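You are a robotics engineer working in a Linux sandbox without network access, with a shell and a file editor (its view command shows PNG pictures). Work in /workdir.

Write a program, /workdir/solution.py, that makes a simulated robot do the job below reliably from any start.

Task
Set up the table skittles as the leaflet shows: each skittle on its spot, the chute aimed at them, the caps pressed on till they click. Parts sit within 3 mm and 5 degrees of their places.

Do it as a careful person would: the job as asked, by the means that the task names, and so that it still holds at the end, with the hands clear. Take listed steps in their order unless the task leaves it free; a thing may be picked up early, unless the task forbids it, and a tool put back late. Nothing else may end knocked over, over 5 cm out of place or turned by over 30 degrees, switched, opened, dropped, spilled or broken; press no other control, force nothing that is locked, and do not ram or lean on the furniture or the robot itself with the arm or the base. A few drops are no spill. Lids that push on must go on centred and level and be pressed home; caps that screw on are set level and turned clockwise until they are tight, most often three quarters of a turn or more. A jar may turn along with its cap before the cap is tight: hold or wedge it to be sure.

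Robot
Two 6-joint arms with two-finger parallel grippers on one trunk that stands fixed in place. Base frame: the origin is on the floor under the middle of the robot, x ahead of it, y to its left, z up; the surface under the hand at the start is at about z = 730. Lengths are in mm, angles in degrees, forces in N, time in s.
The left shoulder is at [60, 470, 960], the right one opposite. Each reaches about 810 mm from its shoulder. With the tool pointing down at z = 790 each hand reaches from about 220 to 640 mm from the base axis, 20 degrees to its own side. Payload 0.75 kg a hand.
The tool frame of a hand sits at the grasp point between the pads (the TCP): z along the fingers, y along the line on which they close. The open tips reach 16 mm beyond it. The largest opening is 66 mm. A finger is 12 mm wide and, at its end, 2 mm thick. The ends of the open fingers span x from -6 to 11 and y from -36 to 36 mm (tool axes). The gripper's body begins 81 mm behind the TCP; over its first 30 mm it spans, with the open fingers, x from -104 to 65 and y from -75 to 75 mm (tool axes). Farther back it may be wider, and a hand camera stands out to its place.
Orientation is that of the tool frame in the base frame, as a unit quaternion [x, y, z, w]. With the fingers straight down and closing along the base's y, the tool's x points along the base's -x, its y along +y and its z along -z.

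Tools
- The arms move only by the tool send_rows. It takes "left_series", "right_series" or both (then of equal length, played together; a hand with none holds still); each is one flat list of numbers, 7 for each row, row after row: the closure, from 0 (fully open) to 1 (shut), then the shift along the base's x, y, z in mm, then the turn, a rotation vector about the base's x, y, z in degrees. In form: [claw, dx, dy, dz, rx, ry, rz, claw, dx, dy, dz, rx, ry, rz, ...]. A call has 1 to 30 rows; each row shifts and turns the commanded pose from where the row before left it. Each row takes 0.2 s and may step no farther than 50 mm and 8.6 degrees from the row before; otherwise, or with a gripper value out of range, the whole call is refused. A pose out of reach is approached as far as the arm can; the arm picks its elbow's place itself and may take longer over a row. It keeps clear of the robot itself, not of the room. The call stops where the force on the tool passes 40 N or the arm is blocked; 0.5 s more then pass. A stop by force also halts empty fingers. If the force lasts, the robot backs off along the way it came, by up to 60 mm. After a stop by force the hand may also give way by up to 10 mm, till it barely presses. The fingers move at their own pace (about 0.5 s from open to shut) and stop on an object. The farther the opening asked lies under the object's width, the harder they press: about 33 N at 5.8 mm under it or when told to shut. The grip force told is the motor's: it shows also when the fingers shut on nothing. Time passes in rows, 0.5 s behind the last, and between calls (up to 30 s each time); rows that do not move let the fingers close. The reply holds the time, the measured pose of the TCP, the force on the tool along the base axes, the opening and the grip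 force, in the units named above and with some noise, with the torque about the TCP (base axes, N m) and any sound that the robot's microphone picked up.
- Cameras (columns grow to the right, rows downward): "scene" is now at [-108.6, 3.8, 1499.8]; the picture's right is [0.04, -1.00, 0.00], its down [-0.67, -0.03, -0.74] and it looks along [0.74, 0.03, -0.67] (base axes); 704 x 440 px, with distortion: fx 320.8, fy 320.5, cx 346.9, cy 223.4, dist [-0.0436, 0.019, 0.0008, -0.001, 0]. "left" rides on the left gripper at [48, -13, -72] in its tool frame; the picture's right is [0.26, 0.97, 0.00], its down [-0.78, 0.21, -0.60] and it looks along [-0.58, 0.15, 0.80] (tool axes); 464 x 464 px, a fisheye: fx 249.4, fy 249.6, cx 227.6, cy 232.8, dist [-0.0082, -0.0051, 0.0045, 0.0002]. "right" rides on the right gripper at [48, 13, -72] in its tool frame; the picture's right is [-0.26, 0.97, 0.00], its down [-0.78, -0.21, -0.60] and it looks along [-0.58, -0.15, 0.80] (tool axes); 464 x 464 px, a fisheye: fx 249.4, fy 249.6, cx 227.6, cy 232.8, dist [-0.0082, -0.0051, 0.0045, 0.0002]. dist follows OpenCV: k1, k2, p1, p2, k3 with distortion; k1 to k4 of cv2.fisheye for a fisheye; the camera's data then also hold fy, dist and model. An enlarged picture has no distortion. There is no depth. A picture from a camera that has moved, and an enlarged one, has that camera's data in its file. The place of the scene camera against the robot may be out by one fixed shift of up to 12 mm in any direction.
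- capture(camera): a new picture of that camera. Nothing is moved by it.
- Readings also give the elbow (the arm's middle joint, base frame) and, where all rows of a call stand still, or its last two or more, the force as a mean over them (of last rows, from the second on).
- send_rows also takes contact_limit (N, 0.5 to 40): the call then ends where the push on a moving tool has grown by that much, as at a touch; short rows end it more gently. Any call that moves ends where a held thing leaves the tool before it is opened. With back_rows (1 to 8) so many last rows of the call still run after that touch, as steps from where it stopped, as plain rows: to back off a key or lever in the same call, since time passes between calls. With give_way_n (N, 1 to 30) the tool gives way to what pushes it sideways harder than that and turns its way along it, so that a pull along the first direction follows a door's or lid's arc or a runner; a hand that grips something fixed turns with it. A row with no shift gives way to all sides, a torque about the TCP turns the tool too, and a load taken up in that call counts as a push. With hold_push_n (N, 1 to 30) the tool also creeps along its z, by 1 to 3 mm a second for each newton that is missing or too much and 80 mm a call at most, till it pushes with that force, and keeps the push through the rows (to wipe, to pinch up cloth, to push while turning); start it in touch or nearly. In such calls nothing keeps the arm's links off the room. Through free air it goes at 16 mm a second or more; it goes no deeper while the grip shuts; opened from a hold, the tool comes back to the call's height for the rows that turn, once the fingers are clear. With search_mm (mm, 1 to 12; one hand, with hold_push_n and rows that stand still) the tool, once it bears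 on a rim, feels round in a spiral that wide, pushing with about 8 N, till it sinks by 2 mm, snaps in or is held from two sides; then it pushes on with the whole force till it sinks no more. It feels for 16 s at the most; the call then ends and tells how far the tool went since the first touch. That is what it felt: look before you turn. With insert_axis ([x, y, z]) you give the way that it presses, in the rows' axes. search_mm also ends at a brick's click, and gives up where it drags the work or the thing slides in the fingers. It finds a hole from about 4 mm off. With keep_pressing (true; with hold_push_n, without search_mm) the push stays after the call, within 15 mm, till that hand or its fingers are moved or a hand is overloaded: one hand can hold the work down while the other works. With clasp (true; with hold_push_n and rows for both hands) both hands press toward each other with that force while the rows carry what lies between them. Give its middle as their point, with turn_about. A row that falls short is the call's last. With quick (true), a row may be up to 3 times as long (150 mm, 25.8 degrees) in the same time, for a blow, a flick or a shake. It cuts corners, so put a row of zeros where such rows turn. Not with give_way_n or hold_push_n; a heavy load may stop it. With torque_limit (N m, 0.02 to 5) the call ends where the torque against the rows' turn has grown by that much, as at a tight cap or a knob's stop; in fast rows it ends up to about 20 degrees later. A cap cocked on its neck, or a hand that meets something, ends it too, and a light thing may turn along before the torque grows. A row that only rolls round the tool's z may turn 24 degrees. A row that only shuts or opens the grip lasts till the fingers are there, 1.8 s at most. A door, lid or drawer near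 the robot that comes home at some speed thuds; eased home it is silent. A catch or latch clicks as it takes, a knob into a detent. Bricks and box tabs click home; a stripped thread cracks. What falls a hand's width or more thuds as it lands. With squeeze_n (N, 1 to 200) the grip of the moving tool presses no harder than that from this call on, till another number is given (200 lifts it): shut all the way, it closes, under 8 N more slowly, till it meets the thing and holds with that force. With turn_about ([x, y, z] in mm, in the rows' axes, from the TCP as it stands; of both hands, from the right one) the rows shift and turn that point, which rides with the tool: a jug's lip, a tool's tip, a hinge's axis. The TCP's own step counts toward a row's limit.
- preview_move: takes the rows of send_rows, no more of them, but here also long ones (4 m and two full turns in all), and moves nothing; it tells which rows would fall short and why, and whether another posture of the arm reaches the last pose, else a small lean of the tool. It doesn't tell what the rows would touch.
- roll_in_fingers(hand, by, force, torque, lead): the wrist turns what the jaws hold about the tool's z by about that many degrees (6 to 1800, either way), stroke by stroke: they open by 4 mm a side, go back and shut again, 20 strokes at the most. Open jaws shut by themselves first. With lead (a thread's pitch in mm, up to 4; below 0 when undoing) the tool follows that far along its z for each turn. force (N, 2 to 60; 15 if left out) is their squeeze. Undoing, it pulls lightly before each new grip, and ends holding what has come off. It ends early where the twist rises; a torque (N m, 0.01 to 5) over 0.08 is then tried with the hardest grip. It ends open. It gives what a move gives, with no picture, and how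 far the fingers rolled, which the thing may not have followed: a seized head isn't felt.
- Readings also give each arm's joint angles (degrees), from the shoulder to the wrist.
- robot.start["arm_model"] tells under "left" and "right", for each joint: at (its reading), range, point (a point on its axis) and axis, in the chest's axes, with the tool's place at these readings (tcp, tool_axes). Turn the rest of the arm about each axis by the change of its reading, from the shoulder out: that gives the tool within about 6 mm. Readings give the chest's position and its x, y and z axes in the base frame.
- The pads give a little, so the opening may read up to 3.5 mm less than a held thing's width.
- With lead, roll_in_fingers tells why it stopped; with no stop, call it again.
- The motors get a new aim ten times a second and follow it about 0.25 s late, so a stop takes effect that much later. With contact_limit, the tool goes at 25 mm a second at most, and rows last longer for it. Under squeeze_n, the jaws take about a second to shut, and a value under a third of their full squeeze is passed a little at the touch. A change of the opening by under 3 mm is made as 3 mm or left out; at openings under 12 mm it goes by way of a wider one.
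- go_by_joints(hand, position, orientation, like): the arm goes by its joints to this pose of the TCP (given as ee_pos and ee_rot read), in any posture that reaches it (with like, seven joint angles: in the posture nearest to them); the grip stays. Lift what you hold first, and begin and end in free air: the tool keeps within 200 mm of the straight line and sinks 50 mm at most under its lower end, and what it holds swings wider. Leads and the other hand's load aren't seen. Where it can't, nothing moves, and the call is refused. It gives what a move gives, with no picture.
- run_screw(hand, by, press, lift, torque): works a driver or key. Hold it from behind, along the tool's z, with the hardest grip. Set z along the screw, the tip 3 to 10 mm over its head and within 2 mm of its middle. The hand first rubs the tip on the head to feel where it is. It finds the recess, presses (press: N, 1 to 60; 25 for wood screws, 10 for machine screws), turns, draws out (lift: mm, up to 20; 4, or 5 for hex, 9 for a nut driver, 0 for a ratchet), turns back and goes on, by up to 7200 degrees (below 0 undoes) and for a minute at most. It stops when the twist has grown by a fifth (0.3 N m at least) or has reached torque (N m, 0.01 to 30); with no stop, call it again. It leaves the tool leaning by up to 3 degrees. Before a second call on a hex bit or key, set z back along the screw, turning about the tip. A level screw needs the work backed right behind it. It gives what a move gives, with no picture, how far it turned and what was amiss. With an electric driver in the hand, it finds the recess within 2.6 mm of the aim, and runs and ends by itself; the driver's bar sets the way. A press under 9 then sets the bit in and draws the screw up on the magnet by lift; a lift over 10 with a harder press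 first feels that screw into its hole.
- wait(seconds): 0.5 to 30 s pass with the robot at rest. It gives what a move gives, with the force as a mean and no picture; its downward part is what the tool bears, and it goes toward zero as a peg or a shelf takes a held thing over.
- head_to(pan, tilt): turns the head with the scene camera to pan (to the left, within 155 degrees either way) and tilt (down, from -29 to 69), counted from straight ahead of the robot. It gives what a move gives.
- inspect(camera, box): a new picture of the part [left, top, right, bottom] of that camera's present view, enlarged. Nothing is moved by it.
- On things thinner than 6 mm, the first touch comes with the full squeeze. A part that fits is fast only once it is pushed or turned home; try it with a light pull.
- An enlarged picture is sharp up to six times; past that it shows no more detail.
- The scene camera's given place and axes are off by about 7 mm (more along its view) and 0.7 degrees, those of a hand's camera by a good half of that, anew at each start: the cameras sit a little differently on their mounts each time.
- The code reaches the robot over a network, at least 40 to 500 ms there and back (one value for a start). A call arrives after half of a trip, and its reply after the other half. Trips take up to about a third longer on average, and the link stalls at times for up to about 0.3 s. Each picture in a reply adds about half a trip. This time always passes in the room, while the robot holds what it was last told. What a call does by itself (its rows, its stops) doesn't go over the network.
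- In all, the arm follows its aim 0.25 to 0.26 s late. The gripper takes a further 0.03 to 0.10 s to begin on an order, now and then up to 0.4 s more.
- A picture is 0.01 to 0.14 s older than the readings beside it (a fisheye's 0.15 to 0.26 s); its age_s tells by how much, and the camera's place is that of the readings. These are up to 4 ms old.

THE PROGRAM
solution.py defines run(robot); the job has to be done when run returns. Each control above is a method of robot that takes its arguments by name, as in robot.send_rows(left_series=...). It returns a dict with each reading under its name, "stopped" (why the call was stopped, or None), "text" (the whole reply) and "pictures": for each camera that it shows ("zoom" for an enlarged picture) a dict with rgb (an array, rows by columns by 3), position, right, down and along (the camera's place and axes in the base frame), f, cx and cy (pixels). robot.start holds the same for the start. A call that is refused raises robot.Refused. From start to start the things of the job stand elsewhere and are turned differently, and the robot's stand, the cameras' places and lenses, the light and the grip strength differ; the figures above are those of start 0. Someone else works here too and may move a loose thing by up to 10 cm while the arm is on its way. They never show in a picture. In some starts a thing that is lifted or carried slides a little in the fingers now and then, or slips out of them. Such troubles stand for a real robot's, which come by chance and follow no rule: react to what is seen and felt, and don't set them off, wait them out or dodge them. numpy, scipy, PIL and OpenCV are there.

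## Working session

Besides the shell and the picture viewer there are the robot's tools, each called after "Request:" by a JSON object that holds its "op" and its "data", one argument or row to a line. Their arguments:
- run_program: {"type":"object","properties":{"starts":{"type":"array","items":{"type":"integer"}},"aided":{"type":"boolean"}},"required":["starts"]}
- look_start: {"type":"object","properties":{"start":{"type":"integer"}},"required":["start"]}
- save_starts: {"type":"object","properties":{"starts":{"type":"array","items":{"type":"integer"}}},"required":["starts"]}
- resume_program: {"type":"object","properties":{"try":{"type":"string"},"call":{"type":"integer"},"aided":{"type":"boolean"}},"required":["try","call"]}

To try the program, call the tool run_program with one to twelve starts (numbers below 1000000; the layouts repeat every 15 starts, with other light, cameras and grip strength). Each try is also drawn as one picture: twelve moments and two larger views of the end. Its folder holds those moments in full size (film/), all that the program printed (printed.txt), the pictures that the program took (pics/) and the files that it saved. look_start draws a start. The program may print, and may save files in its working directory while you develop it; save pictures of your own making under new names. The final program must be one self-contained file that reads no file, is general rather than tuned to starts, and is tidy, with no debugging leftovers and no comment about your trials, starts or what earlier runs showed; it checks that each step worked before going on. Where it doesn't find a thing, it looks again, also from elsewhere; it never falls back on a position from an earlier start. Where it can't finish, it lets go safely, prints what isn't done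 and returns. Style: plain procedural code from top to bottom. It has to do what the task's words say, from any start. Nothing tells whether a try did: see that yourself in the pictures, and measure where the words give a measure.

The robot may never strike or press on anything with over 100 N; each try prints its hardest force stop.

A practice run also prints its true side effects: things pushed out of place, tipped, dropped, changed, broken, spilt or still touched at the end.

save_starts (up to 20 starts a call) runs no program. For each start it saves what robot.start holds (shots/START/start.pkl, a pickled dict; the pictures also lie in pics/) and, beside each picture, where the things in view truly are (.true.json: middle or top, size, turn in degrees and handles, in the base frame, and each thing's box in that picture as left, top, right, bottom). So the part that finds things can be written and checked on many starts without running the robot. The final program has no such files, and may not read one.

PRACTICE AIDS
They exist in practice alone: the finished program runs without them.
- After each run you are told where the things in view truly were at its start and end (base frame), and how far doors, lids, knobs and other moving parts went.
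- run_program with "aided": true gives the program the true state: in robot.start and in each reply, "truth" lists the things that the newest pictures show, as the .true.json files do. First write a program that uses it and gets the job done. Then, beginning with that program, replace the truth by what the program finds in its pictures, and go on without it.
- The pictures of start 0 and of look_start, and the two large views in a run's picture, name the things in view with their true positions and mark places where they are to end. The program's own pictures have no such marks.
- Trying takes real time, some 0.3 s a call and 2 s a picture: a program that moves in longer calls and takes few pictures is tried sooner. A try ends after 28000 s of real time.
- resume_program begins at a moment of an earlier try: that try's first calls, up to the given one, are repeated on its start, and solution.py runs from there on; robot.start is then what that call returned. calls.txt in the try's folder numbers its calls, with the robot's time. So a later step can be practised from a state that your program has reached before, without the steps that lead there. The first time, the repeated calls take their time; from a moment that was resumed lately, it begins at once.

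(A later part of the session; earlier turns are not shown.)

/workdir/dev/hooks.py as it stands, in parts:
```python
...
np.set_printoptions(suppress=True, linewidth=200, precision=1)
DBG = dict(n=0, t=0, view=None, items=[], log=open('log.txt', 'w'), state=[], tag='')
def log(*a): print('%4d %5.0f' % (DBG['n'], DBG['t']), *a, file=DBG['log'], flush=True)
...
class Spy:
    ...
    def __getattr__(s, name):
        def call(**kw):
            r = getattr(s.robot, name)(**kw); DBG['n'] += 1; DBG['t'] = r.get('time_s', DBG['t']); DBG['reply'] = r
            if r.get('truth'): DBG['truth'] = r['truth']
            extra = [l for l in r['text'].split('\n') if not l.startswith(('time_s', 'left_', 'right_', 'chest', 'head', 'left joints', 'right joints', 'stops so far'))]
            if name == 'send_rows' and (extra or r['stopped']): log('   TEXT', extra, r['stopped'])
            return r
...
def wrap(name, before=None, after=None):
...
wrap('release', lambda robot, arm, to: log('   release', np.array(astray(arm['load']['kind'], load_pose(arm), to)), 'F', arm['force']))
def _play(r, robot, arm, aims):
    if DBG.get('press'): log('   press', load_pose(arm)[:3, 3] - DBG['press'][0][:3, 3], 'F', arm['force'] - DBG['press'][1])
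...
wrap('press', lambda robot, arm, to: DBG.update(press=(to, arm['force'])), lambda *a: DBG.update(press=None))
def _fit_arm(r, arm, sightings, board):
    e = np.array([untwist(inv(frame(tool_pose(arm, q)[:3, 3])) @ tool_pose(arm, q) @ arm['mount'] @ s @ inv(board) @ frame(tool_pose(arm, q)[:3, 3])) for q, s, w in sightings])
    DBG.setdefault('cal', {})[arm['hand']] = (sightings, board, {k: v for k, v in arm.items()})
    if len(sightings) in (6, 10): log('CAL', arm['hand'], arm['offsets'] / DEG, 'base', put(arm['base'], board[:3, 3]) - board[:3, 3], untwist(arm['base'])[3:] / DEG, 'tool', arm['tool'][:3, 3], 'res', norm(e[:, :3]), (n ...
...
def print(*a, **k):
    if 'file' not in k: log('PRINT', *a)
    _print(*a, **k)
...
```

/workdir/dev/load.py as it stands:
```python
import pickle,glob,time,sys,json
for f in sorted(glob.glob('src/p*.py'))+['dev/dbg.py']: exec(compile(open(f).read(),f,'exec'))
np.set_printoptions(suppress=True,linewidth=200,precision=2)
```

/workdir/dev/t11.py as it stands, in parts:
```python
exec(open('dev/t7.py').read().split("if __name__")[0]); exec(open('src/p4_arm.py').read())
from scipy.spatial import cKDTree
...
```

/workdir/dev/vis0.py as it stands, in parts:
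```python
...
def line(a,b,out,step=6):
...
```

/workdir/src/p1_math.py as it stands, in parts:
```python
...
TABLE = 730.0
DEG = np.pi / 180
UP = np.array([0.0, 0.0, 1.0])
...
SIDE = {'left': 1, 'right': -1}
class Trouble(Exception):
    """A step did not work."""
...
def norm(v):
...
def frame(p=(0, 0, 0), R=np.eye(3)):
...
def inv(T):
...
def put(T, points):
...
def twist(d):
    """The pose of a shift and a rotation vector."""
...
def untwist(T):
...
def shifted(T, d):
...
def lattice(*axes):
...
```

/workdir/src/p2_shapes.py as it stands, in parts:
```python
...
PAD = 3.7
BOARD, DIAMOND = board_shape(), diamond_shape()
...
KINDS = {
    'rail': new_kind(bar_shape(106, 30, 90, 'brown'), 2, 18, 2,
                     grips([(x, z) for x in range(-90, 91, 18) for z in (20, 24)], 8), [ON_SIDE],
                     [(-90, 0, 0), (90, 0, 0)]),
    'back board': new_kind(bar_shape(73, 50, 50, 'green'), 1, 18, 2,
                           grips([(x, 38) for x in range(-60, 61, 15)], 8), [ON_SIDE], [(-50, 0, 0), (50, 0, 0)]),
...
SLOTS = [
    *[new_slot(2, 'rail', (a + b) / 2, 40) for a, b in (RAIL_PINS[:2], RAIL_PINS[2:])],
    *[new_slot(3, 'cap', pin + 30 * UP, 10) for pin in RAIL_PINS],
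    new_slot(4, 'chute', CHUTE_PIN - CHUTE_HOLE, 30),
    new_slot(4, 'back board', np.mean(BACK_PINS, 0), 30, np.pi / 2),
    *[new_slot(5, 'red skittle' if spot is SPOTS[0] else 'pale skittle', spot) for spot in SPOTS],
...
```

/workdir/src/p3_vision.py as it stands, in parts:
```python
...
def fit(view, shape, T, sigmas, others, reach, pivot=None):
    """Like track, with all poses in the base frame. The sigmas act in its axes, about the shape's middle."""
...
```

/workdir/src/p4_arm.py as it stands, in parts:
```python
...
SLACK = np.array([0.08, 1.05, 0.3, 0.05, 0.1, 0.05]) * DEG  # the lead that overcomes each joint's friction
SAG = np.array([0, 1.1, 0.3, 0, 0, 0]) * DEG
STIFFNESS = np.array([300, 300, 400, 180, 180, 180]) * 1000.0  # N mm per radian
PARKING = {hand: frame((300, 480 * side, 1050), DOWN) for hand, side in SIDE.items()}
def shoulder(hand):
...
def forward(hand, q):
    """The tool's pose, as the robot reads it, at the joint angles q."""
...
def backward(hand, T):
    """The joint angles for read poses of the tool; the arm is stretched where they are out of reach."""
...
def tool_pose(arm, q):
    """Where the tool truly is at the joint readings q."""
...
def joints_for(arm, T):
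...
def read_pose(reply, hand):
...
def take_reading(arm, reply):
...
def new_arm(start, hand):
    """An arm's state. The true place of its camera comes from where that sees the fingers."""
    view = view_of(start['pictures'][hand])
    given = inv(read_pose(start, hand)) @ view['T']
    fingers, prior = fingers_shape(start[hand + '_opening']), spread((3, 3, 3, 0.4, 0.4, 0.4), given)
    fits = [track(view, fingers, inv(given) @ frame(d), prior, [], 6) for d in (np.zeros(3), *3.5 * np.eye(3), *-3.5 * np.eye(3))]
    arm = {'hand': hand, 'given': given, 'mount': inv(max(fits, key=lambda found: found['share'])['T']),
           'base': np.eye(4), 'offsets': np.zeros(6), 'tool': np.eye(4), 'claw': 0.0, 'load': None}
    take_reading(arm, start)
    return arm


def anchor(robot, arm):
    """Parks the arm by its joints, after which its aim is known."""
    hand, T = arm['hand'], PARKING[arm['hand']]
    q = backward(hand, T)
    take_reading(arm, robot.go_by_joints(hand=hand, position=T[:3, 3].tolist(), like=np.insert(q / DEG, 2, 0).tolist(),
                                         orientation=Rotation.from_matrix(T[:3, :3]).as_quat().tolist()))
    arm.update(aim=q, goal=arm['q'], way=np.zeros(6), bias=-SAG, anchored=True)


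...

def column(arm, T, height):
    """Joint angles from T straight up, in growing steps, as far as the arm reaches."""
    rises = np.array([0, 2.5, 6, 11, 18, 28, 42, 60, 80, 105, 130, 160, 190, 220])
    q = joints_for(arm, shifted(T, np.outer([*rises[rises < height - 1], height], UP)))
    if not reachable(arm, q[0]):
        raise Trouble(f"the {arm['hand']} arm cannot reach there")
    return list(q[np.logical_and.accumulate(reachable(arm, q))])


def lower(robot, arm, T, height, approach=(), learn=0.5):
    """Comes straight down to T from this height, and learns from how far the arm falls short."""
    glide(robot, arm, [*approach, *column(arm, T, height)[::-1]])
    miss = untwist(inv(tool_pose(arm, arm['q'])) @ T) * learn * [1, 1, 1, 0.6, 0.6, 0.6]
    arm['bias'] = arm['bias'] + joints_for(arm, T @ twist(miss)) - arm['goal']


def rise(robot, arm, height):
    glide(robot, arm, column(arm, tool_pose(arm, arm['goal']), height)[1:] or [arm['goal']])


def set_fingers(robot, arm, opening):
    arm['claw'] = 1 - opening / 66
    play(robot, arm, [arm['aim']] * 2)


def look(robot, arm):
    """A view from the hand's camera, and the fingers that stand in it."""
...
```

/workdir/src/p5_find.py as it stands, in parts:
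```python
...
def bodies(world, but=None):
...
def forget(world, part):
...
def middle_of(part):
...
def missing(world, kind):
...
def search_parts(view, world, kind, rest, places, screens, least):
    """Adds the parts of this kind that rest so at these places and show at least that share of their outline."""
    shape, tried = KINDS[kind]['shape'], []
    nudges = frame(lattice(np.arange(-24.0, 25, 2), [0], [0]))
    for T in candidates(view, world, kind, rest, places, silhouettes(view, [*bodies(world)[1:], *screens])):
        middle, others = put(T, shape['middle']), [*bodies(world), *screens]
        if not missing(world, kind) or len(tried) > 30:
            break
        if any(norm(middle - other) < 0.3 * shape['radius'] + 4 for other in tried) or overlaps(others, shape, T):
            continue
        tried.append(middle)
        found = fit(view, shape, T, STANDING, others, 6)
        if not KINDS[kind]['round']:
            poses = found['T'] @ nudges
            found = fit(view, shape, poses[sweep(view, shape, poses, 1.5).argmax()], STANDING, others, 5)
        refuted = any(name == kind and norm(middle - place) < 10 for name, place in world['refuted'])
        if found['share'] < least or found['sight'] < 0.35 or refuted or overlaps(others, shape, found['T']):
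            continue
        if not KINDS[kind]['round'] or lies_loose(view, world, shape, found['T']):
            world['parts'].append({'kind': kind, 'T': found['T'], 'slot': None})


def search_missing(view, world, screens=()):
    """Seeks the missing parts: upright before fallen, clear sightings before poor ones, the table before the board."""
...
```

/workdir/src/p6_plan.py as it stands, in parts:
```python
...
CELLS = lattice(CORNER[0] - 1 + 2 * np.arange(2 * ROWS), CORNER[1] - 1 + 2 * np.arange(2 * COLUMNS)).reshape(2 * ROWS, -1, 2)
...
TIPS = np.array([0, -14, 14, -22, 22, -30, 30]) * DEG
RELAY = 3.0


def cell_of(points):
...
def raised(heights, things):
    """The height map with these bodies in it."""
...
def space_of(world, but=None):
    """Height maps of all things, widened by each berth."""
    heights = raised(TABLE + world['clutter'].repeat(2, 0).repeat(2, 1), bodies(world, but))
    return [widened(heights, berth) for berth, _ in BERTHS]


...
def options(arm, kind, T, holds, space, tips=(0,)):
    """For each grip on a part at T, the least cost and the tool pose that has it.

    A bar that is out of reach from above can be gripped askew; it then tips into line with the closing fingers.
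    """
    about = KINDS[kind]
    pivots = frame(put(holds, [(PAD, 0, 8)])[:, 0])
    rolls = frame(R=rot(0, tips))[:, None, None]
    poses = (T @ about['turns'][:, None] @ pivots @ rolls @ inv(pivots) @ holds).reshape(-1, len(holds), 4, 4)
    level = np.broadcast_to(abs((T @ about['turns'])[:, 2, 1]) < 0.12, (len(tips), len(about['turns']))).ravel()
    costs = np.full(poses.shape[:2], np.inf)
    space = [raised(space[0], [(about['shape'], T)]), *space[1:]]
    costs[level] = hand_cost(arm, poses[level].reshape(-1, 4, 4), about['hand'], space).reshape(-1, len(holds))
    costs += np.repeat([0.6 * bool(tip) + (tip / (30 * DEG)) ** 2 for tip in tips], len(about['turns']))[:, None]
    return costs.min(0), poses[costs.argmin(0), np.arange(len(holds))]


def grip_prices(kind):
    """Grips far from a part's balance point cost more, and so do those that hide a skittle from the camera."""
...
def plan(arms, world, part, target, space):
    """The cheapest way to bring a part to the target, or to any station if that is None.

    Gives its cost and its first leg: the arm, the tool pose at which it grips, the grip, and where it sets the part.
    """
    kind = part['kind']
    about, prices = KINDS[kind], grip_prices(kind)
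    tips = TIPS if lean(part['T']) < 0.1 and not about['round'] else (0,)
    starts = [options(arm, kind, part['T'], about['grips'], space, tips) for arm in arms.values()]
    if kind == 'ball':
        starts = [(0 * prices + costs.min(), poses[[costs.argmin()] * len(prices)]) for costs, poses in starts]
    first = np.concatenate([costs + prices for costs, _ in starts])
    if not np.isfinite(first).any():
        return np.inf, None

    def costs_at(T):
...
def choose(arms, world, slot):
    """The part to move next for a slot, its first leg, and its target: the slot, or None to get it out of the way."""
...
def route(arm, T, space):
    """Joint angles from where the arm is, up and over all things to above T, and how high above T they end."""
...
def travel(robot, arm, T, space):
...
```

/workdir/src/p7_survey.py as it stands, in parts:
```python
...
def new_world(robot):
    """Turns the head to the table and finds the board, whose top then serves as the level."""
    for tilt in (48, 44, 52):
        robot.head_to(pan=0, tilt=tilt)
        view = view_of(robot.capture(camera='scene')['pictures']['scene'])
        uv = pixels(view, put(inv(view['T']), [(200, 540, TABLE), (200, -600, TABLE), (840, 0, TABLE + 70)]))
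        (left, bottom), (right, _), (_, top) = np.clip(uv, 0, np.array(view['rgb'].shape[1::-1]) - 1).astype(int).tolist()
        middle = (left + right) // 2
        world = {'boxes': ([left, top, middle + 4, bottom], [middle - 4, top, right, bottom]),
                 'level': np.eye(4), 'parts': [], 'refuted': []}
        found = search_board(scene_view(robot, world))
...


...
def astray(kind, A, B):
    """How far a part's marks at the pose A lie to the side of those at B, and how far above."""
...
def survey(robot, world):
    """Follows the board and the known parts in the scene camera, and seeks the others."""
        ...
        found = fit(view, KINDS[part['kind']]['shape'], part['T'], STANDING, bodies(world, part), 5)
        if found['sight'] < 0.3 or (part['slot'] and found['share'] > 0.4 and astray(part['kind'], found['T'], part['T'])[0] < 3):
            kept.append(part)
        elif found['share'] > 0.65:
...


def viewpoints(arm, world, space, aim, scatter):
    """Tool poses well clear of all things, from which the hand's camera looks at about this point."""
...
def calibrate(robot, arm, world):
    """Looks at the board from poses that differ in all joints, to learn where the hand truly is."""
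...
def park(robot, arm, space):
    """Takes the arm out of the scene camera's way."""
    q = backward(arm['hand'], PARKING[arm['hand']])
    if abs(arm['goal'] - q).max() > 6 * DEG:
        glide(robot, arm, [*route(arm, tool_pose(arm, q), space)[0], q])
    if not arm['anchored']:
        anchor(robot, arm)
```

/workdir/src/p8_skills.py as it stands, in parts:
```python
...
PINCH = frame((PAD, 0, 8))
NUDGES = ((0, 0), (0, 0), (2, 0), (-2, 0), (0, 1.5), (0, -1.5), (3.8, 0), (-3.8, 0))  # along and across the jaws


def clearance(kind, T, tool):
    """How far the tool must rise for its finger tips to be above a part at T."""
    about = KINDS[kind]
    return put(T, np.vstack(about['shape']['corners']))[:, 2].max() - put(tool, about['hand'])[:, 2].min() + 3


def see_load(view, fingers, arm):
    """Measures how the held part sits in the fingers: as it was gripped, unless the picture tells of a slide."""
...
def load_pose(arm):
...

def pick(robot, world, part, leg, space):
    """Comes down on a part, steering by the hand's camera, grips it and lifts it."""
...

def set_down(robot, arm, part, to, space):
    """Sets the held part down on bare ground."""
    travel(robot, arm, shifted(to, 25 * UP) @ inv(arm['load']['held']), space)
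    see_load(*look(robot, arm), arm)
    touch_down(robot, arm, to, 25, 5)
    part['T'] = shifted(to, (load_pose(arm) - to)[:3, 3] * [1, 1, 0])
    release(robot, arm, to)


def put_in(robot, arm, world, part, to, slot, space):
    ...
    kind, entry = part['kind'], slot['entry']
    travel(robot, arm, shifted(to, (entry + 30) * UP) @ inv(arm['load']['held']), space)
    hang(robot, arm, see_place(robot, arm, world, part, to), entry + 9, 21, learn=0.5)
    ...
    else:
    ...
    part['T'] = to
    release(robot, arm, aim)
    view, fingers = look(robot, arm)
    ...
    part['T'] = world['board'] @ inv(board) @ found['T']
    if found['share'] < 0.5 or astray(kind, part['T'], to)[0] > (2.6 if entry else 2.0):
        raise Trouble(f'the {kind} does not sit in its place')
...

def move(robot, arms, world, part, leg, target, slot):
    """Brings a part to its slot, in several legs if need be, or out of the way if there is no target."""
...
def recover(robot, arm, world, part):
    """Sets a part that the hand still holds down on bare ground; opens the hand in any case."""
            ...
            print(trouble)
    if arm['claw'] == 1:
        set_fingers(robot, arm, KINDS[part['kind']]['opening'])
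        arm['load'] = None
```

```bash
cd /workdir && python - <<'E'
import pickle,numpy as np
np.set_printoptions(suppress=True,linewidth=200,precision=2)
o=pickle.load(open('runs/015_start0/exp.pkl','rb'))
for i in range(0,len(o),14):
    r=o[i+1:i+14]
    d=np.array([x[2]-x[3] for x in r]); p=np.array([x[4] for x in r]); F=np.array([x[5] for x in r])
    print(r[0][:2],'q-aim',d.mean(0)[[0,1,2,4]],'sd',d.std(0)[[0,1,2,4]],'pos',p.mean(0).round(1),'sd',p.std(0).round(1),'Fy',F.mean(0)[1].round(1),F.std(0)[1].round(1))
for x in o[:14]: print((x[2]-x[3])[[0,1,2,4]],x[4],x[5])
E
```

```text
('low', 'plain') q-aim [0.01 0.72 0.67 0.02] sd [0.03 0.21 0.33 0.32] pos [-1.2  1.9 -9.8] sd [0.6 0.6 2.5] Fy 2.0 4.2
('low', 'e-') q-aim [0.03 0.46 0.44 0.07] sd [0.03 0.21 0.39 0.29] pos [-1.4  2.2 -8.3] sd [0.5 0.6 1.7] Fy -0.6 2.6
('low', 'e+') q-aim [-0.01  0.24  1.52 -0.35] sd [0.05 0.2  0.3  0.19] pos [-1.8  2.3 -8.2] sd [0.4 0.6 1.3] Fy 4.9 2.3
('low', 'nofeed') q-aim [-0.11 -0.12  1.89 -0.53] sd [0.04 0.16 0.39 0.34] pos [-3.5  2.8 -8.2] sd [0.7 0.9 1.9] Fy 2.5 2.6
('low', 'e-slow') q-aim [-0.07 -0.21  2.05 -0.73] sd [0.05 0.12 0.37 0.28] pos [ -3.5   4.1 -10. ] sd [0.7 0.9 2.2] Fy 1.5 2.6
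('low', 'plain') q-aim [-0.03  0.05  1.87 -0.71] sd [0.02 0.13 0.45 0.41] pos [ -3.5   4.1 -11.9] sd [0.5 0.9 1.7] Fy 1.9 3.2
('high', 'plain') q-aim [-0.08  0.17  1.45 -0.66] sd [0.02 0.17 0.45 0.35] pos [-3.   2.9 -9.6] sd [0.5 0.8 2.6] Fy -1.0 2.8
('high', 'e-') q-aim [-0.08 -0.05  1.48 -0.63] sd [0.03 0.14 0.48 0.26] pos [-3.1  2.4 -7.3] sd [0.7 1.  2. ] Fy 0.4 3.1
('high', 'e+') q-aim [-0.05 -0.37  2.49 -1.08] sd [0.02 0.23 0.54 0.3 ] pos [-3.1  1.9 -5.8] sd [0.6 1.  1.1] Fy 1.5 3.0
('high', 'nofeed') q-aim [-0.09 -0.62  2.57 -0.97] sd [0.03 0.2  0.38 0.24] pos [-3.8  3.1 -5.5] sd [0.7 1.  1.9] Fy 0.3 2.6
('high', 'e-slow') q-aim [-0.15 -0.71  2.9  -1.47] sd [0.03 0.15 0.32 0.32] pos [-4.6  3.6 -7.9] sd [0.5 0.7 1.5] Fy -0.6 1.7
('high', 'plain') q-aim [-0.14 -0.38  2.74 -1.34] sd [0.01 0.13 0.41 0.35] pos [ -5.1   4.  -10.7] sd [0.4 0.6 1.7] Fy 0.5 2.9
[-0.15  0.13  1.02  0.06] [-2.32  1.18 -5.  ] [ 0.  -1.4  1. ]
[-0.05  0.54  0.63  0.07] [-1.62  1.08 -7.3 ] [-3.3  6.   0.3]
[-0.04  0.51  0.61  0.23] [-1.42  1.48 -7.2 ] [-2.4  2.9  1.4]
[ 0.    1.02 -0.02  0.66] [-1.42  1.38 -9.9 ] [-4.3  8.3  0.9]
[-0.02  1.05  0.26  0.08] [ -1.22   1.18 -11.  ] [ 3.1 -3.8  0. ]
[ 0.05  1.08  0.61 -0.01] [ -1.82   2.28 -13.8 ] [-3.3  4.8  0.7]
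[ 0.02  0.85  1.18 -0.68] [ -1.32   2.58 -13.5 ] [ 2.5 -2.7  0.1]
[ 0.02  0.88  1.18 -0.43] [ -2.02   2.98 -14.5 ] [ 2.7 -4.7 -0.2]
[0.02 0.48 1.07 0.08] [-1.92  2.78 -9.9 ] [-4.3  6.1  2. ]
[0.05 0.54 0.76 0.05] [-0.72  2.18 -8.2 ] [-1.6  2.2  1.4]
[0.03 0.57 0.54 0.34] [-0.42  2.28 -7.7 ] [-1.9  4.1  1.5]
[-0.01  0.62  0.54  0.09] [-0.62  1.58 -7.7 ] [-2.8  6.2  0.3]
[-0.01  0.61  0.62 -0.16] [-0.32  1.38 -7.6 ] [ 1.9 -2.1  1. ]
[ 0.01  0.65  0.66 -0.09] [-0.32  1.88 -8.5 ] [ 0.8 -0.7  1.8]
```

```bash
cd /workdir && awk '($1>=1184 && $1<=1205)' /tmp/l.txt | cut -c1-110; echo; awk '($1>=1307 && $1<=1315)' /tmp/l.txt | cut -c1-110; echo;  awk '($1>=1330 && $1<=1336)' /tmp/l.txt | cut -c1-110; export OMP_NUM_THREADS=1 OPENBLAS_NUM_THREADS=1; python dev/see.py 013 1.3 1205 1315 1336
```

```text
1185  1912    lower 20 miss [3.4 6.  7.9] rot 1.9 F [1.5 0.7 2. ]
1186  1912    fit pale skittle share 0.94 sight 1.00 n 46 [-1.3 -0.   0.2] [ 0. -0.  0.]
1187  1914    lower 22 miss [-0.4  3.8  0.7] rot 2.0 F [ 2.1 -1.1  0.9]
1188  1914    fit pale skittle share 0.89 sight 1.00 n 40 [-0.3 -0.1  0.2] [ 0.1 -0.   0. ]
1189  1916    lower 24 miss [-2.3  3.8 -0.3] rot 1.9 F [0.9 0.5 0.6]
1190  1918    lower 9 miss [-3.4  2.6 -1.2] rot 1.5 F [-1.2  0.5  1.1]
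1191  1920    lower 9 miss [-4.3  0.8 -2.9] rot 1.2 F [-3.1  1.1  1.5]
1192  1921    lower 9 miss [ 0.9 -0.1  1.2] rot 0.7 F [ 1.6 -0.9  1.4]
1193  1922    fingers 0 13.5 F [-1.5 -0.1  4.2]
1195  1924    fit pale skittle share 0.95 sight 0.76 n 32 [-0.5  1.3  0.4] [-0.2  0.1 -0.1]
1195  1924    in hand [-1.9  0.1 -0.3] [-0.2  0.6 -0.1] open 13.5
1195  1924 PUT q [ -59.   64.   36.  -19.   50. -157.]
1197  1936    lower 72 miss [-15.1  -6.4 -14.2] rot 4.5 F [0.3 0.3 1.4]
1198  1936    fit pale skittle share 0.88 sight 0.76 n 30 [-0.4  1.4  0.4] [ 0.1  0.5 -0.1]
1198  1936    in hand [-1.9  0.  -0.3] [-0.5  0.2 -0.1] open 13.5
1198  1936    fit board share 0.85 sight 0.19 n 90 [ 0.9 -0.6  1.2] [-0.   0.1 -0.2]
1199  1939    lower 21 miss [-5.5  1.5 -9.6] rot 2.4 F [-2.5  3.5  0.5]
1200  1939    fit pale skittle share 0.91 sight 0.68 n 27 [-0.6  2.2  0.5] [ 1.4  0.5 -0.1]
1200  1939    in hand [-2.   0.1 -0.4] [-0.3 -1.1 -0.1] open 13.2
1200  1939    fit board share 0.89 sight 0.19 n 92 [ 0.9 -0.2  1.3] [-0.1  0.1 -0.2]
1201  1941    lower 9 miss [-0.9  0.6 -1.3] rot 1.4 F [-4.7  7.4  0.4]
1202  1942    lower 9 miss [ 0.8 -0.3 -1.3] rot 0.8 F [ 3.5 -6.3  5.9]
1202  1942    release [ 0.8 -1.2] F [ 3.5 -6.3  5.9]
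1203  1943    fingers 34 34.2 F [ 1.1 -2.  -0.1]
1205  1945    fit board share 0.87 sight 0.28 n 134 [-0.1 -0.2 -0.2] [-0.1  0.1  0.1]
1205  1945    fit pale skittle share 0.78 sight 1.00 n 34 [-1.7  2.1  0. ] [ 0. -0.  0.]
1205  1945 PRINT the pale skittle does not sit in its place

1308  2184    lower 72 miss [  1.5  -3.5 -29.6] rot 2.2 F [ 3.5 -7.7  7.2]
1309  2184    fit pale skittle share 0.57 sight 0.76 n 20 [-0.1 -0.   0.4] [ 0.1 -0.   0. ]
1309  2184    fit pale skittle share 0.81 sight 0.94 n 28 [ 0.7 -0.1  2. ] [-3.4  2.2  0.5]
1309  2184    in hand [ 9.6 -2.3 -0.6] [-3.6 -1.  -1.4] open 13.5
1309  2184    fit board share 0.72 sight 0.19 n 74 [ 1.1 -1.   0.7] [-0.  -0.1 -0. ]
1310  2187    lower 21 miss [-3.6  0.6 -7.4] rot 2.1 F [ 1.5 -5.4  6.6]
1311  2187    fit pale skittle share 0.29 sight 0.94 n 9 [ 0.  -0.7  0.1] [-0.1  0.  -0.2]
1311  2187    fit pale skittle share 0.78 sight 1.00 n 30 [0.4 0.9 2.9] [ 0.6 -0.3  0.5]
1311  2187    in hand [14.5 -3.1  4.5] [-2.9  4.7 -1.5] open 13.2
1311  2187    fit board share 0.76 sight 0.21 n 85 [ 0.7 -0.5  0.8] [-0.  -0.   0.1]
1312  2189    lower 9 miss [ 0.9  0.  -2. ] rot 0.9 F [ 1.5 -4.1  1.2]
1312  2189    release [ 0.4 -2.3] F [ 1.5 -4.1  1.2]
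1313  2191    fingers 34 34.2 F [-0.1 -0.4 -0.2]
1315  2193    fit board share 0.72 sight 0.25 n 97 [ 0.3 -0.8  0.6] [ 0.  -0.1 -0.1]
1315  2193    fit pale skittle share 0.31 sight 1.00 n 14 [-1.1  2.1  0. ] [-0. -0. -0.]
1315  2193 PRINT the pale skittle does not sit in its place

1330  2240    fingers 0 12.9 F [-2.2  0.2  1.8]
1332  2242    fit pale skittle share 0.98 sight 0.70 n 31 [0.4 0.2 0.3] [-0.4  0.   0.1]
1332  2242    in hand [-0.4  0.  -2.1] [0.3 0.4 0.1] open 12.9
1332  2242 PUT q [ -63.   66.   35.  -23.   40. -158.]
1335  2257    lower 72 miss [  3.8   2.3 -22.5] rot 2.1 F [ 2.1 -2.9 -1.4]
1336  2257    fit pale skittle share 0.89 sight 0.69 n 28 [0.  0.4 0.1] [-0.1 -0.2  0. ]
1336  2257    in hand [-0.5 -0.1 -1.9] [0.1 0.2 0.1] open 12.9
1336  2257    fit board share 0.85 sight 0.05 n 21 [ 1.3 -1.5  1.3] [ 0.  -0.  -0.3]
1336  2257 PRINT the board is not where it was seen
```

View /workdir/v/see.jpg

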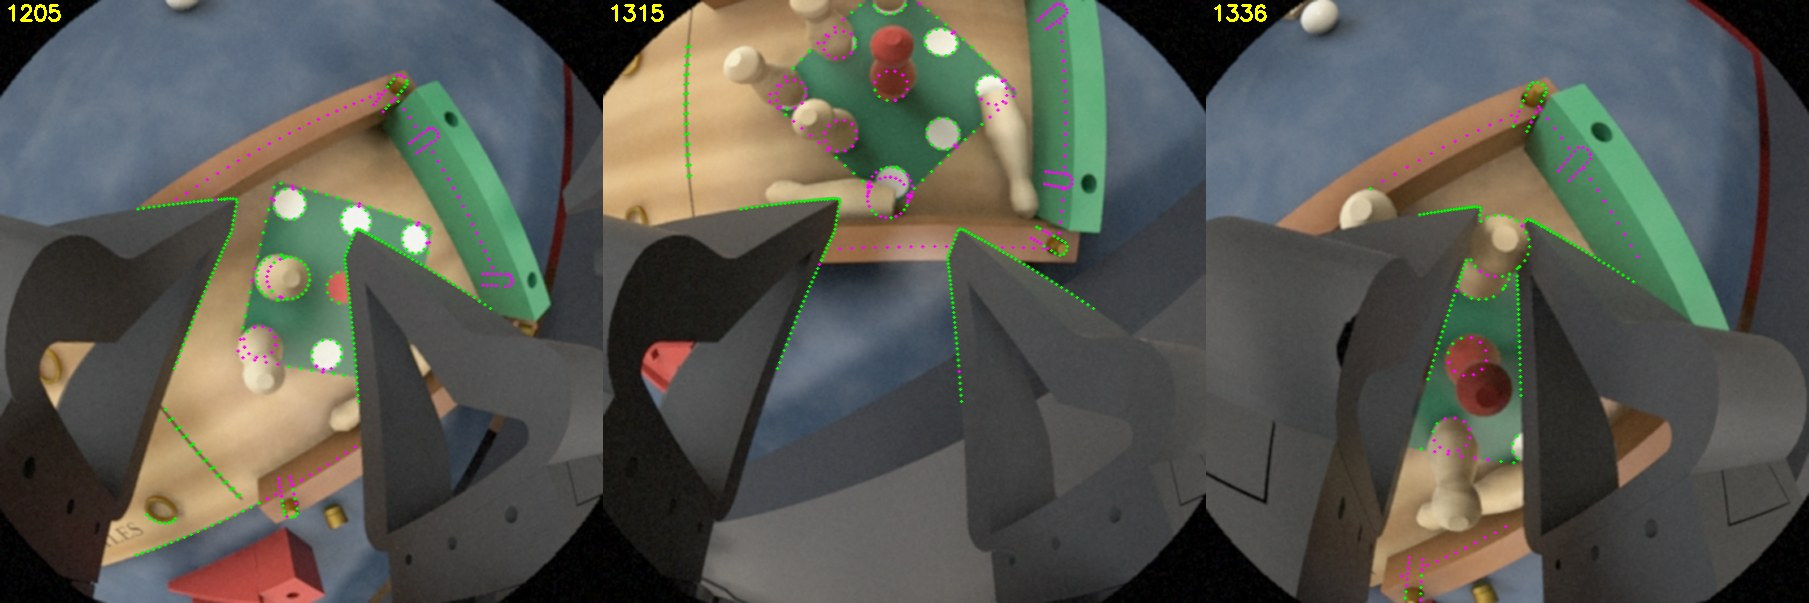

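```bash
cd /workdir
python - <<'E'
def sub(f,a,b):
    s=open(f).read(); assert a in s,(f,a); open(f,'w').write(s.replace(a,b))
def between(f,a,b,new):
    s=open(f).read(); i=s.index(a); j=s.index(b,i) if b else len(s); open(f,'w').write(s[:i]+new+s[j:])
f='src/p4_arm.py'
between(f,"    arm.update(aim=q, goal=arm['q'], way","def column",'''    arm.update(aim=T, goal=arm['q'], way=np.zeros(6))


def gap(A, B):
    """The shift and the turn, in base axes, from one pose to another."""
    return np.r_[B[:3, 3] - A[:3, 3], untwist(B @ inv(A))[3:]]


def play(robot, arm, aims):
    """Sends the arm's aim through these joint angles, and listens for a cap's snap."""
    hand = arm['hand']
    poses, rows = [arm['aim'], *forward(hand, np.array(aims) - SAG)], []
    for A, B in zip(poses, poses[1:]):
        step = gap(A, B) / [1, 1, 1, DEG, DEG, DEG]
        parts = int(max(norm(step[:3]) / 49, norm(step[3:]) / 8.4)) + 1
        rows += [[arm['claw'], *(step / parts)]] * parts
    for i in range(0, len(rows), 30):
        reply = robot.send_rows(**{hand + '_series': np.ravel(rows[i:i + 30]).tolist()})
        take_reading(arm, reply)
        arm['snapped'] |= any(word in line for line in reply['text'].split('\\n') if line.startswith('heard')
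                              for word in ('snap', 'click'))
        if reply['stopped'] or 'out of reach' in reply['text']:
            arm.update(aim=read_pose(reply, hand), goal=arm['q'], way=np.zeros(6))
            raise Trouble(f"the {hand} arm was stopped: {reply['stopped'] or 'out of reach'}")
    arm['aim'] = poses[-1]


def glide(robot, arm, path):
    """Moves through joint angles, with each joint's aim ahead by its slack in the way that it last went."""
    aims = []
    for goal in path:
        change = goal - arm['goal']
        length = norm(forward(arm['hand'], goal)[:3, 3] - forward(arm['hand'], arm['goal'])[:3, 3])
        count = int(max(length / 32, abs(change).sum() / (8 * DEG))) + 1
        for k in range(count):
            arm['way'] = np.clip(arm['way'] + change / count / (0.15 * DEG), -1, 1)
            aims.append(arm['goal'] + change * (k + 1) / count + arm['way'] * SLACK)
        arm['goal'] = goal
    play(robot, arm, aims + aims[-1:])


def bear(robot, arm, T, push):
    """Holds the tool at T, with the soft joints' aim so far ahead that it pushes with about this force."""
    q = arm['goal'] = joints_for(arm, T)
    levers = (tool_pose(arm, q + 1e-4 * np.eye(6))[:, :3, 3] - T[:3, 3]) / 1e-4
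    play(robot, arm, [q + arm['way'] * SLACK + levers @ push / STIFFNESS] * 2)


''')
between(f,"    miss = untwist(inv(tool_pose","def rise",'''    miss = gap(*forward(arm['hand'], np.array([arm['goal'], arm['q']])))
    if norm(miss[:3]) > 24 or norm(miss[3:]) > 6 * DEG:
        raise Trouble(f"the {arm['hand']} arm does not follow")
    arm['aim'] = frame(arm['aim'][:3, 3] + learn * miss[:3], (twist(learn * miss) @ arm['aim'])[:3, :3])


''')
sub(f,"    play(robot, arm, [arm['aim']] * 2)","    play(robot, arm, [backward(arm['hand'], arm['aim']) + SAG] * 2)")
sub(f,"'claw': 0.0, 'load': None}","'claw': 0.0, 'load': None, 'snapped': False}")
f='src/p6_plan.py'
sub(f,"""    heights = raised(TABLE + world['clutter'].repeat(2, 0).repeat(2, 1), bodies(world, but))
""","""    heights = raised(TABLE + world['clutter'].repeat(2, 0).repeat(2, 1), bodies(world, but))
    heights[CELLS[..., 0] < PLINTH[0]] = PLINTH[1]
""")
sub(f,"RELAY = 3.0\n","RELAY = 3.0\nPLINTH = (205, 850)  # how far ahead and how high the robot's own body reaches\n")
sub(f,"    about, prices = KINDS[kind], grip_prices(kind)\n","    about = KINDS[kind]\n    prices = grip_prices(kind) + world['variety'] * np.random.random(len(about['grips']))\n")
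f='src/p7_survey.py'
sub(f,"'parts': [], 'refuted': []}","'parts': [], 'refuted': [], 'variety': 0.0}")
between(f,"    q = backward(arm['hand'], PARKING[arm['hand']])",None,'''    q = backward(arm['hand'], PARKING[arm['hand']])
    if abs(arm['goal'] - q).max() > 6 * DEG:
        glide(robot, arm, [*route(arm, tool_pose(arm, q), space)[0], q])
        anchor(robot, arm)


def look_around(robot, arms, world, kind):
    """Seeks the parts that the scene camera misses with the hands' cameras."""
    for hand, arm in arms.items():
        space = space_of(world)
        for aim in lattice([330, 500, 670], SIDE[hand] * np.array([60, 250, 440]), [TABLE]):
            poses = viewpoints(arm, world, space, aim, np.zeros(3))
            if len(poses) and missing(world, kind):
                travel(robot, arm, poses[(poses @ arm['mount'])[:, 2, 2].argmin()], space)
                view, fingers = look(robot, arm)
                known = len(world['parts'])
                search_missing(view, world, [fingers])
                for part in world['parts'][known:]:
                    part['hidden'] = True
        park(robot, arm, space_of(world))
''')
sub(f,"""        if found['sight'] < 0.3 or (part['slot'] and found['share'] > 0.4 and astray(part['kind'], found['T'], part['T'])[0] < 3):
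""","""        stays = part['slot'] and found['share'] > 0.4 and astray(part['kind'], found['T'], part['T'])[0] < 3
        if stays or found['sight'] < 0.3 or part['hidden'] or part['fast']:
""")
sub('src/p5_find.py',"'slot': None})","'slot': None, 'hidden': False, 'fast': False})")
f='src/p8_skills.py'
between(f,"NUDGES =","\n\n\ndef clearance","SPIRAL = [0.75 * s * np.array([np.cos(4 * s), np.sin(4 * s), 0]) for s in np.sqrt(np.arange(26))]")
between(f,"def pick(","def set_down",'''def home_in(robot, arm, world, part, start, space):
    """Brings the open fingers to just over a part, steering by the hand's camera.

    Gives the part's pose as this hand sees it, and how high above the tool pose for it the hand is.
    """
    kind, about = part['kind'], KINDS[part['kind']]
    T, grip = part['T'], inv(part['T']) @ start
    clear = clearance(kind, T, start) + 3
    arm['claw'] = 1 - about['opening'] / 66
    travel(robot, arm, shifted(start, (clear + 22) * UP), space)
    for reach in (11, 5):
        view, fingers = look(robot, arm)
        found = fit(view, about['shape'], T, (5, 5, 0.7, 0.3, 0.3, 3), [*bodies(world, part), fingers], reach)
        if found['share'] < 0.65:
            forget(world, part)
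            world['refuted'].append((kind, middle_of(part)))
            raise Trouble(f'the {kind} is not where it was seen')
        T = found['T']
        if reach == 11:
            lower(robot, arm, shifted(T @ grip, clear * UP), 22)
    for _ in range(4):
        if norm((tool_pose(arm, arm['q']) - T @ grip)[:2, 3]) < 3:
            break
        lower(robot, arm, shifted(T @ grip, clear * UP), 10)
    return T, clear


def pick(robot, world, part, leg, space):
    """Grips a part and lifts it."""
    arm, kind, about = leg['arm'], part['kind'], KINDS[part['kind']]
    T, clear = home_in(robot, arm, world, part, leg['start'], space)
    tool = T @ inv(part['T']) @ leg['start']
    for attempt in range(5):
        lower(robot, arm, tool, 10 if attempt else clear, learn=0.4)
        if norm((tool_pose(arm, arm['q']) - tool)[:3, 3] * [1, 1, 0.8]) < 1.8 + 0.3 * attempt:
            break
    part['hidden'] = False
    set_fingers(robot, arm, 0)
    if not about['width'] - 9 < arm['opening'] < about['width'] + 6:
        raise Trouble(f'the grip missed the {kind}')
    miss = untwist(inv(tool_pose(arm, arm['q']) @ PINCH) @ tool @ PINCH) * [1, 0, 1, 0, 1, 0]
    held = PINCH @ twist(miss) @ inv(PINCH) @ inv(leg['hold'])
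    arm['load'] = {'kind': kind, 'held': held, 'gripped': held, 'doubt': 3 if abs(tool[2, 1]) > 0.2 else 1}
    rise(robot, arm, 20)
    see_load(*look(robot, arm), arm)


def holding(arm, to, height):
    """The tool pose at which the held part is this high above the pose `to`."""
    return shifted(to, height * UP) @ inv(arm['load']['held'])


def load_astray(arm, to):
    return astray(arm['load']['kind'], load_pose(arm), to)


def below_load(arm, to):
    """The pose `to`, shifted sideways to lie right under the held part."""
    return shifted(to, (load_pose(arm) - to)[:3, 3] * [1, 1, 0])


def touch_down(robot, arm, to, drop, tolerance):
    """Lowers the held part till it stands at `to`; lifts it again where it came down too far to the side."""
    for attempt in range(8):
        depth = -0.5
        lower(robot, arm, holding(arm, to, -depth), 13 if attempt else drop, learn=0.4)
        side, above = load_astray(arm, to)
        while above > 1.2 and depth < 6 and side < 2 * tolerance:
            depth += min(above, 2.5)
            lower(robot, arm, holding(arm, to, -depth), 0, learn=0)
            side, above = load_astray(arm, to)
        if side < tolerance + 0.12 * attempt and above < 2 + 0.3 * attempt:
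            return
    raise Trouble(f"the {arm['load']['kind']} does not come down")


def see_place(robot, arm, world, part, to):
    """Looks at the held part and at the board; gives the pose `to` on the board as this hand must aim at it."""
    view, fingers = look(robot, arm)
    see_load(view, fingers, arm)
    others = [*bodies(world, part)[1:], fingers, (KINDS[part['kind']]['shape'], load_pose(arm))]
    found = fit(view, BOARD, world['board'], (4, 4, 1.5, 0.5, 0.5, 1), others, 8, to[:3, 3])
    if found['share'] < 0.45 and found['sight'] > 0.03:
        raise Trouble('the board is not where it was seen')
    return found['T'] @ inv(world['board']) @ to


def thread(robot, arm, world, part, to, aim, entry):
    """Lowers the held part on its pins. Where it sinks no more, it feels round in a spiral under a light push."""
    lower(robot, arm, holding(arm, aim, entry + 7), 10, learn=0.4)
    lower(robot, arm, holding(arm, aim, entry - 4), 11, learn=0)
    lowest, stalled = entry - 0.5, 0
    while stalled < len(SPIRAL):
        above = load_astray(arm, aim)[1]
        if above < lowest - 2.5 and part['kind'] != 'cap':
            aim = shifted(aim, (see_place(robot, arm, world, part, to) - aim)[2, 3] * UP)
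            above = load_astray(arm, aim)[1]
        sank = above < lowest - 2.5
        if sank:
            aim, lowest, stalled = below_load(arm, aim), above, 0
        if above < min(2.5 + 1.5 * stalled, entry - 5, 7):
            return aim
        if sank:
            lower(robot, arm, holding(arm, aim, max(above - 16, 0)), min(above, 16), learn=0)
        else:
            offset = SPIRAL[stalled] * (0.4 if lowest < entry - 7 else 1)
            bear(robot, arm, holding(arm, shifted(aim, offset), min(above, entry) - 1), -5 * UP)
            stalled += 1
    raise Trouble(f"the {part['kind']} does not go on")


def press(robot, arm, to):
    """Pushes a cap straight down, harder step by step, till it snaps or the push is as hard as is safe."""
    idle, push = arm['force'], np.zeros(3)
    for force in np.arange(6, 47, 4):
        felt = arm['force'] - idle
        if arm['snapped'] or arm['force'][2] > 32:
            break
        push = np.r_[push[:2] + 0.3 * felt[:2], -force]
        bear(robot, arm, holding(arm, to, load_astray(arm, to)[1] - 1.5), push)
    bear(robot, arm, holding(arm, to, load_astray(arm, to)[1]), np.zeros(3))


def press_home(robot, arm, world, part, space):
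    """Presses a cap that sits on its pin with the tips of the shut fingers."""
    holds = KINDS['cap']['grips']
    costs, poses = options(arm, 'cap', part['T'], holds, space)
    start = poses[(costs - 3 * poses[:, 2, 2] * -1 + world['variety'] * np.random.random(len(holds))).argmin()]
    T = home_in(robot, arm, world, part, start, space)[0]
    tip = (PAD + np.clip(-20 * start[2, 0], -4, 4), 0, 16)
    tool = frame(put(T, KINDS['cap']['shape']['high'] * UP), start[:3, :3]) @ inv(frame(tip))
    arm.update(claw=1.0, snapped=False, load={'kind': 'cap', 'held': inv(tool) @ T})
    try:
        lower(robot, arm, holding(arm, T, 8), 10)
        touch_down(robot, arm, T, 8, 1.5)
        press(robot, arm, below_load(arm, T))
    finally:
        arm['load'], part['fast'] = None, arm['snapped']
    rise(robot, arm, 25)


def release(robot, arm, to):
    kind = arm['load']['kind']
    set_fingers(robot, arm, KINDS[kind]['opening'])
    arm['load'] = None
    rise(robot, arm, clearance(kind, to, tool_pose(arm, arm['goal'])) + 10)


''')
sub(f,"costs - 3 * poses[:, 2, 2] * -1 +","costs + 3 * poses[:, 2, 2] +")
sub(f,"shifted(to, 25 * UP) @ inv(arm['load']['held'])","holding(arm, to, 25)")
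sub(f,"part['T'] = shifted(to, (load_pose(arm) - to)[:3, 3] * [1, 1, 0])","part['T'] = below_load(arm, to)")
between(f,"    travel(robot, arm, shifted(to, (entry + 30)","    release(robot, arm, aim)",'''    travel(robot, arm, holding(arm, to, entry + 30), space)
    aim = see_place(robot, arm, world, part, to)
    lower(robot, arm, holding(arm, aim, entry + 10), 20)
    aim, arm['snapped'] = see_place(robot, arm, world, part, to), False
    try:
        if entry:
            aim = thread(robot, arm, world, part, to, aim, entry)
        else:
            touch_down(robot, arm, aim, 10, 1.1)
        if kind == 'cap':
            press(robot, arm, aim)
    except Trouble:
        if not (kind == 'cap' and arm['snapped']):
            raise
    part.update(T=to, fast=kind == 'cap' and arm['snapped'])
''')
sub(f,"    if found['share'] < 0.5 or astray(kind, part['T'], to)[0] > (2.6 if entry else 2.0):","    if not part['fast'] and (found['share'] < 0.5 or astray(kind, part['T'], to)[0] > (2.6 if entry else 2.0)):")
E
cat > src/p9_main.py <<'E'


# ---------------------------------------------------------------- the job

def occupant(world, slot):
    return next((part for part in world['parts'] if part['slot'] is slot), None)


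def open_slots(world):
    """The slots not yet done, in the leaflet's order: the near rail before the far one, else the far slots first."""
    def order(slot):
        place = (world['board'] @ slot['T'])[:3, 3]
        return slot['step'], place[0] if slot['kind'] == 'rail' else -min(norm(place - shoulder(hand)) for hand in SIDE)

    def done(slot):
        return occupant(world, slot) and (slot['kind'] != 'cap' or occupant(world, slot)['fast'])

    return sorted((slot for slot in SLOTS if not done(slot)), key=order)


def work_on(robot, arms, world, slot):
    """One try at a slot. Whatever goes wrong, the hands end empty."""
    part = occupant(world, slot)
    try:
        if part:
            nearest = min(arms, key=lambda hand: norm(middle_of(part) - shoulder(hand)))
            return press_home(robot, arms[nearest], world, part, space_of(world, part))
        if not any(other['kind'] == slot['kind'] and not other['slot'] for other in world['parts']):
            look_around(robot, arms, world, slot['kind'])
        part, leg, target = choose(arms, world, slot)
        if not leg:
            world['refuted'].clear()
            raise Trouble(f"no {slot['kind']} is within reach")
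        move(robot, arms, world, part, leg, target, slot)
    except (Trouble, robot.Refused) as trouble:
        print(trouble)
        for arm in arms.values():
            recover(robot, arm, world, part)


def run(robot):
    arms = {hand: new_arm(robot.start, hand) for hand in SIDE}
    for arm in arms.values():
        anchor(robot, arm)
    world = new_world(robot)
    survey(robot, world)
    for arm in arms.values():
        calibrate(robot, arm, world)
    tries = []
    while True:
        survey(robot, world)
        slots = open_slots(world)
        railless = any(slot['kind'] == 'rail' for slot in slots)
        slots = [slot for slot in slots if tries.count(id(slot)) < TRIES and not (railless and slot['kind'] == 'cap')]
        if not slots:
            break
        world['variety'] = 0.7 * tries.count(id(slots[0]))
        tries.append(id(slots[0]))
        work_on(robot, arms, world, slots[0])
        for arm in arms.values():
            park(robot, arm, space_of(world))
    print('not done:', [slot['kind'] for slot in open_slots(world)])


TRIES = 3
E
python - <<'E'
def sub(f,a,b):
    s=open(f).read(); assert a in s,(f,a); open(f,'w').write(s.replace(a,b))
f='/workdir/src/p8_skills.py'
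sub(f,"""    if arm['claw'] == 1:
        set_fingers(robot, arm, KINDS[part['kind']]['opening'])""","""    if arm['claw'] == 1:
        set_fingers(robot, arm, max(arm['opening'] + 16, 32))""")
f='/workdir/dev/hooks.py'
s=open(f).read()
i=s.index("def _play("); j=s.index("def _fit_arm")
s=s[:i]+'''def _bear(r, robot, arm, T, push):
    A = tool_pose(arm, arm['q']); log('   bear', push, 'miss', A[:3, 3] - T[:3, 3], 'at', load_pose(arm)[:3, 3] - DBG['aim'][:3, 3], 'F', arm['force'])
wrap('bear', after=_bear)
wrap('thread', lambda robot, arm, world, part, to, aim, entry: DBG.update(aim=aim))
wrap('press', lambda robot, arm, to: DBG.update(aim=to))
wrap('press_home', lambda *a: log('POKE'))
wrap('look_around', lambda *a: log('LOOKAROUND'))
'''+s[j:]
s=s.replace("""            r = getattr(s.robot, name)(**kw);""","""            if DBG['bad'] > 6: raise SystemExit('too many troubles')
            r = getattr(s.robot, name)(**kw);""").replace("DBG = dict(n=0,","DBG = dict(bad=0, n=0,").replace("    if 'file' not in k: log('PRINT', *a)","    if 'file' not in k: log('PRINT', *a); DBG['bad'] += 1")
open(f,'w').write(s)
E
cat > dev/sum.sh <<'E'
#!/bin/sh
# short summary of a run's log
for d in runs/$1*; do echo "== $d"; grep -E "PICK|PLACED|PRINT|TEXT|POKE|LOOKAR" $d/log.txt | sed -E 's/ hold \[[^]]*\]//; s/ -> \[[^]]*\]//; s/ +/ /g; s/\.( |\])/\1/g; s/pale skittle/ps/' | cut -c1-${2:-130}; done
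E
chmod +x dev/sum.sh; ./build.sh dev
```

```text
1646 solution.py
```

Request:
{"op": "run_program", "data": {
  "starts": [0]
}}

```text
start 0: the program crashed; ended at 865 s after 436 calls; force stops 0; side effects: none; picture: runs/016_start0/film.png
truly, at the start (base frame, mm): skittle board middle [525.0, -70.0, 759.0], turned -90.0 degrees; side rail middle [656.0, 55.0, 745.0], turned -92.0 degrees; side rail middle [663.0, -181.0, 745.0], turned -92.0 degrees; green back board middle [778.0, -389.0, 755.0], turned 44.0 degrees; red chute middle [733.0, 377.0, 762.0], turned 153.0 degrees; pale skittle middle [514.0, 222.0, 766.0], turned 55.0 degrees; pale skittle middle [459.0, 215.0, 766.0], turned 146.0 degrees; pale skittle middle [463.0, 317.0, 766.0], turned 124.0 degrees; pale skittle middle [585.0, 218.0, 766.0], turned -116.0 degrees; red skittle middle [638.0, 224.0, 766.0], turned -178.0 degrees; pale skittle middle [509.0, 290.0, 766.0], turned -72.0 degrees; pale skittle middle [362.0, 203.0, 766.0], turned 10.0 degrees; pale skittle middle [393.0, 139.0, 766.0], turned -105.0 degrees; pale skittle middle [287.0, 284.0, 766.0], turned -173.0 degrees; cream ball middle [518.0, -337.0, 744.0], turned -151.0 degrees; cream ball middle [366.0, -224.0, 744.0], turned -175.0 degrees
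truly, at the end (base frame, mm): skittle board middle [525.0, -70.0, 759.0], turned -90.0 degrees; side rail middle [609.0, -179.0, 763.0], turned -90.0 degrees; side rail middle [440.0, -179.0, 763.0], turned -90.0 degrees; green back board middle [778.0, -389.0, 755.0], turned 44.0 degrees; red chute middle [733.0, 377.0, 762.0], turned 153.0 degrees; pale skittle middle [514.0, 222.0, 766.0], turned 55.0 degrees; pale skittle middle [459.0, 215.0, 766.0], turned 146.0 degrees; pale skittle middle [463.0, 317.0, 766.0], turned 124.0 degrees; pale skittle middle [585.0, 218.0, 766.0], turned -116.0 degrees; red skittle middle [638.0, 224.0, 766.0], turned -178.0 degrees; pale skittle middle [509.0, 290.0, 766.0], turned -72.0 degrees; pale skittle middle [362.0, 203.0, 766.0], turned 10.0 degrees; pale skittle middle [393.0, 139.0, 766.0], turned -105.0 degrees; pale skittle middle [287.0, 284.0, 766.0], turned -173.0 degrees; cream ball middle [518.0, -337.0, 744.0], turned -151.0 degrees; cream ball middle [366.0, -224.0, 744.0], turned -175.0 degrees
the cap does not come down
the cap does not sit in its place
the cap is not where it was seen
the cap does not go on
the cap is not where it was seen
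the cap is not where it was seen
the cap is not where it was seen
too many troubles
```

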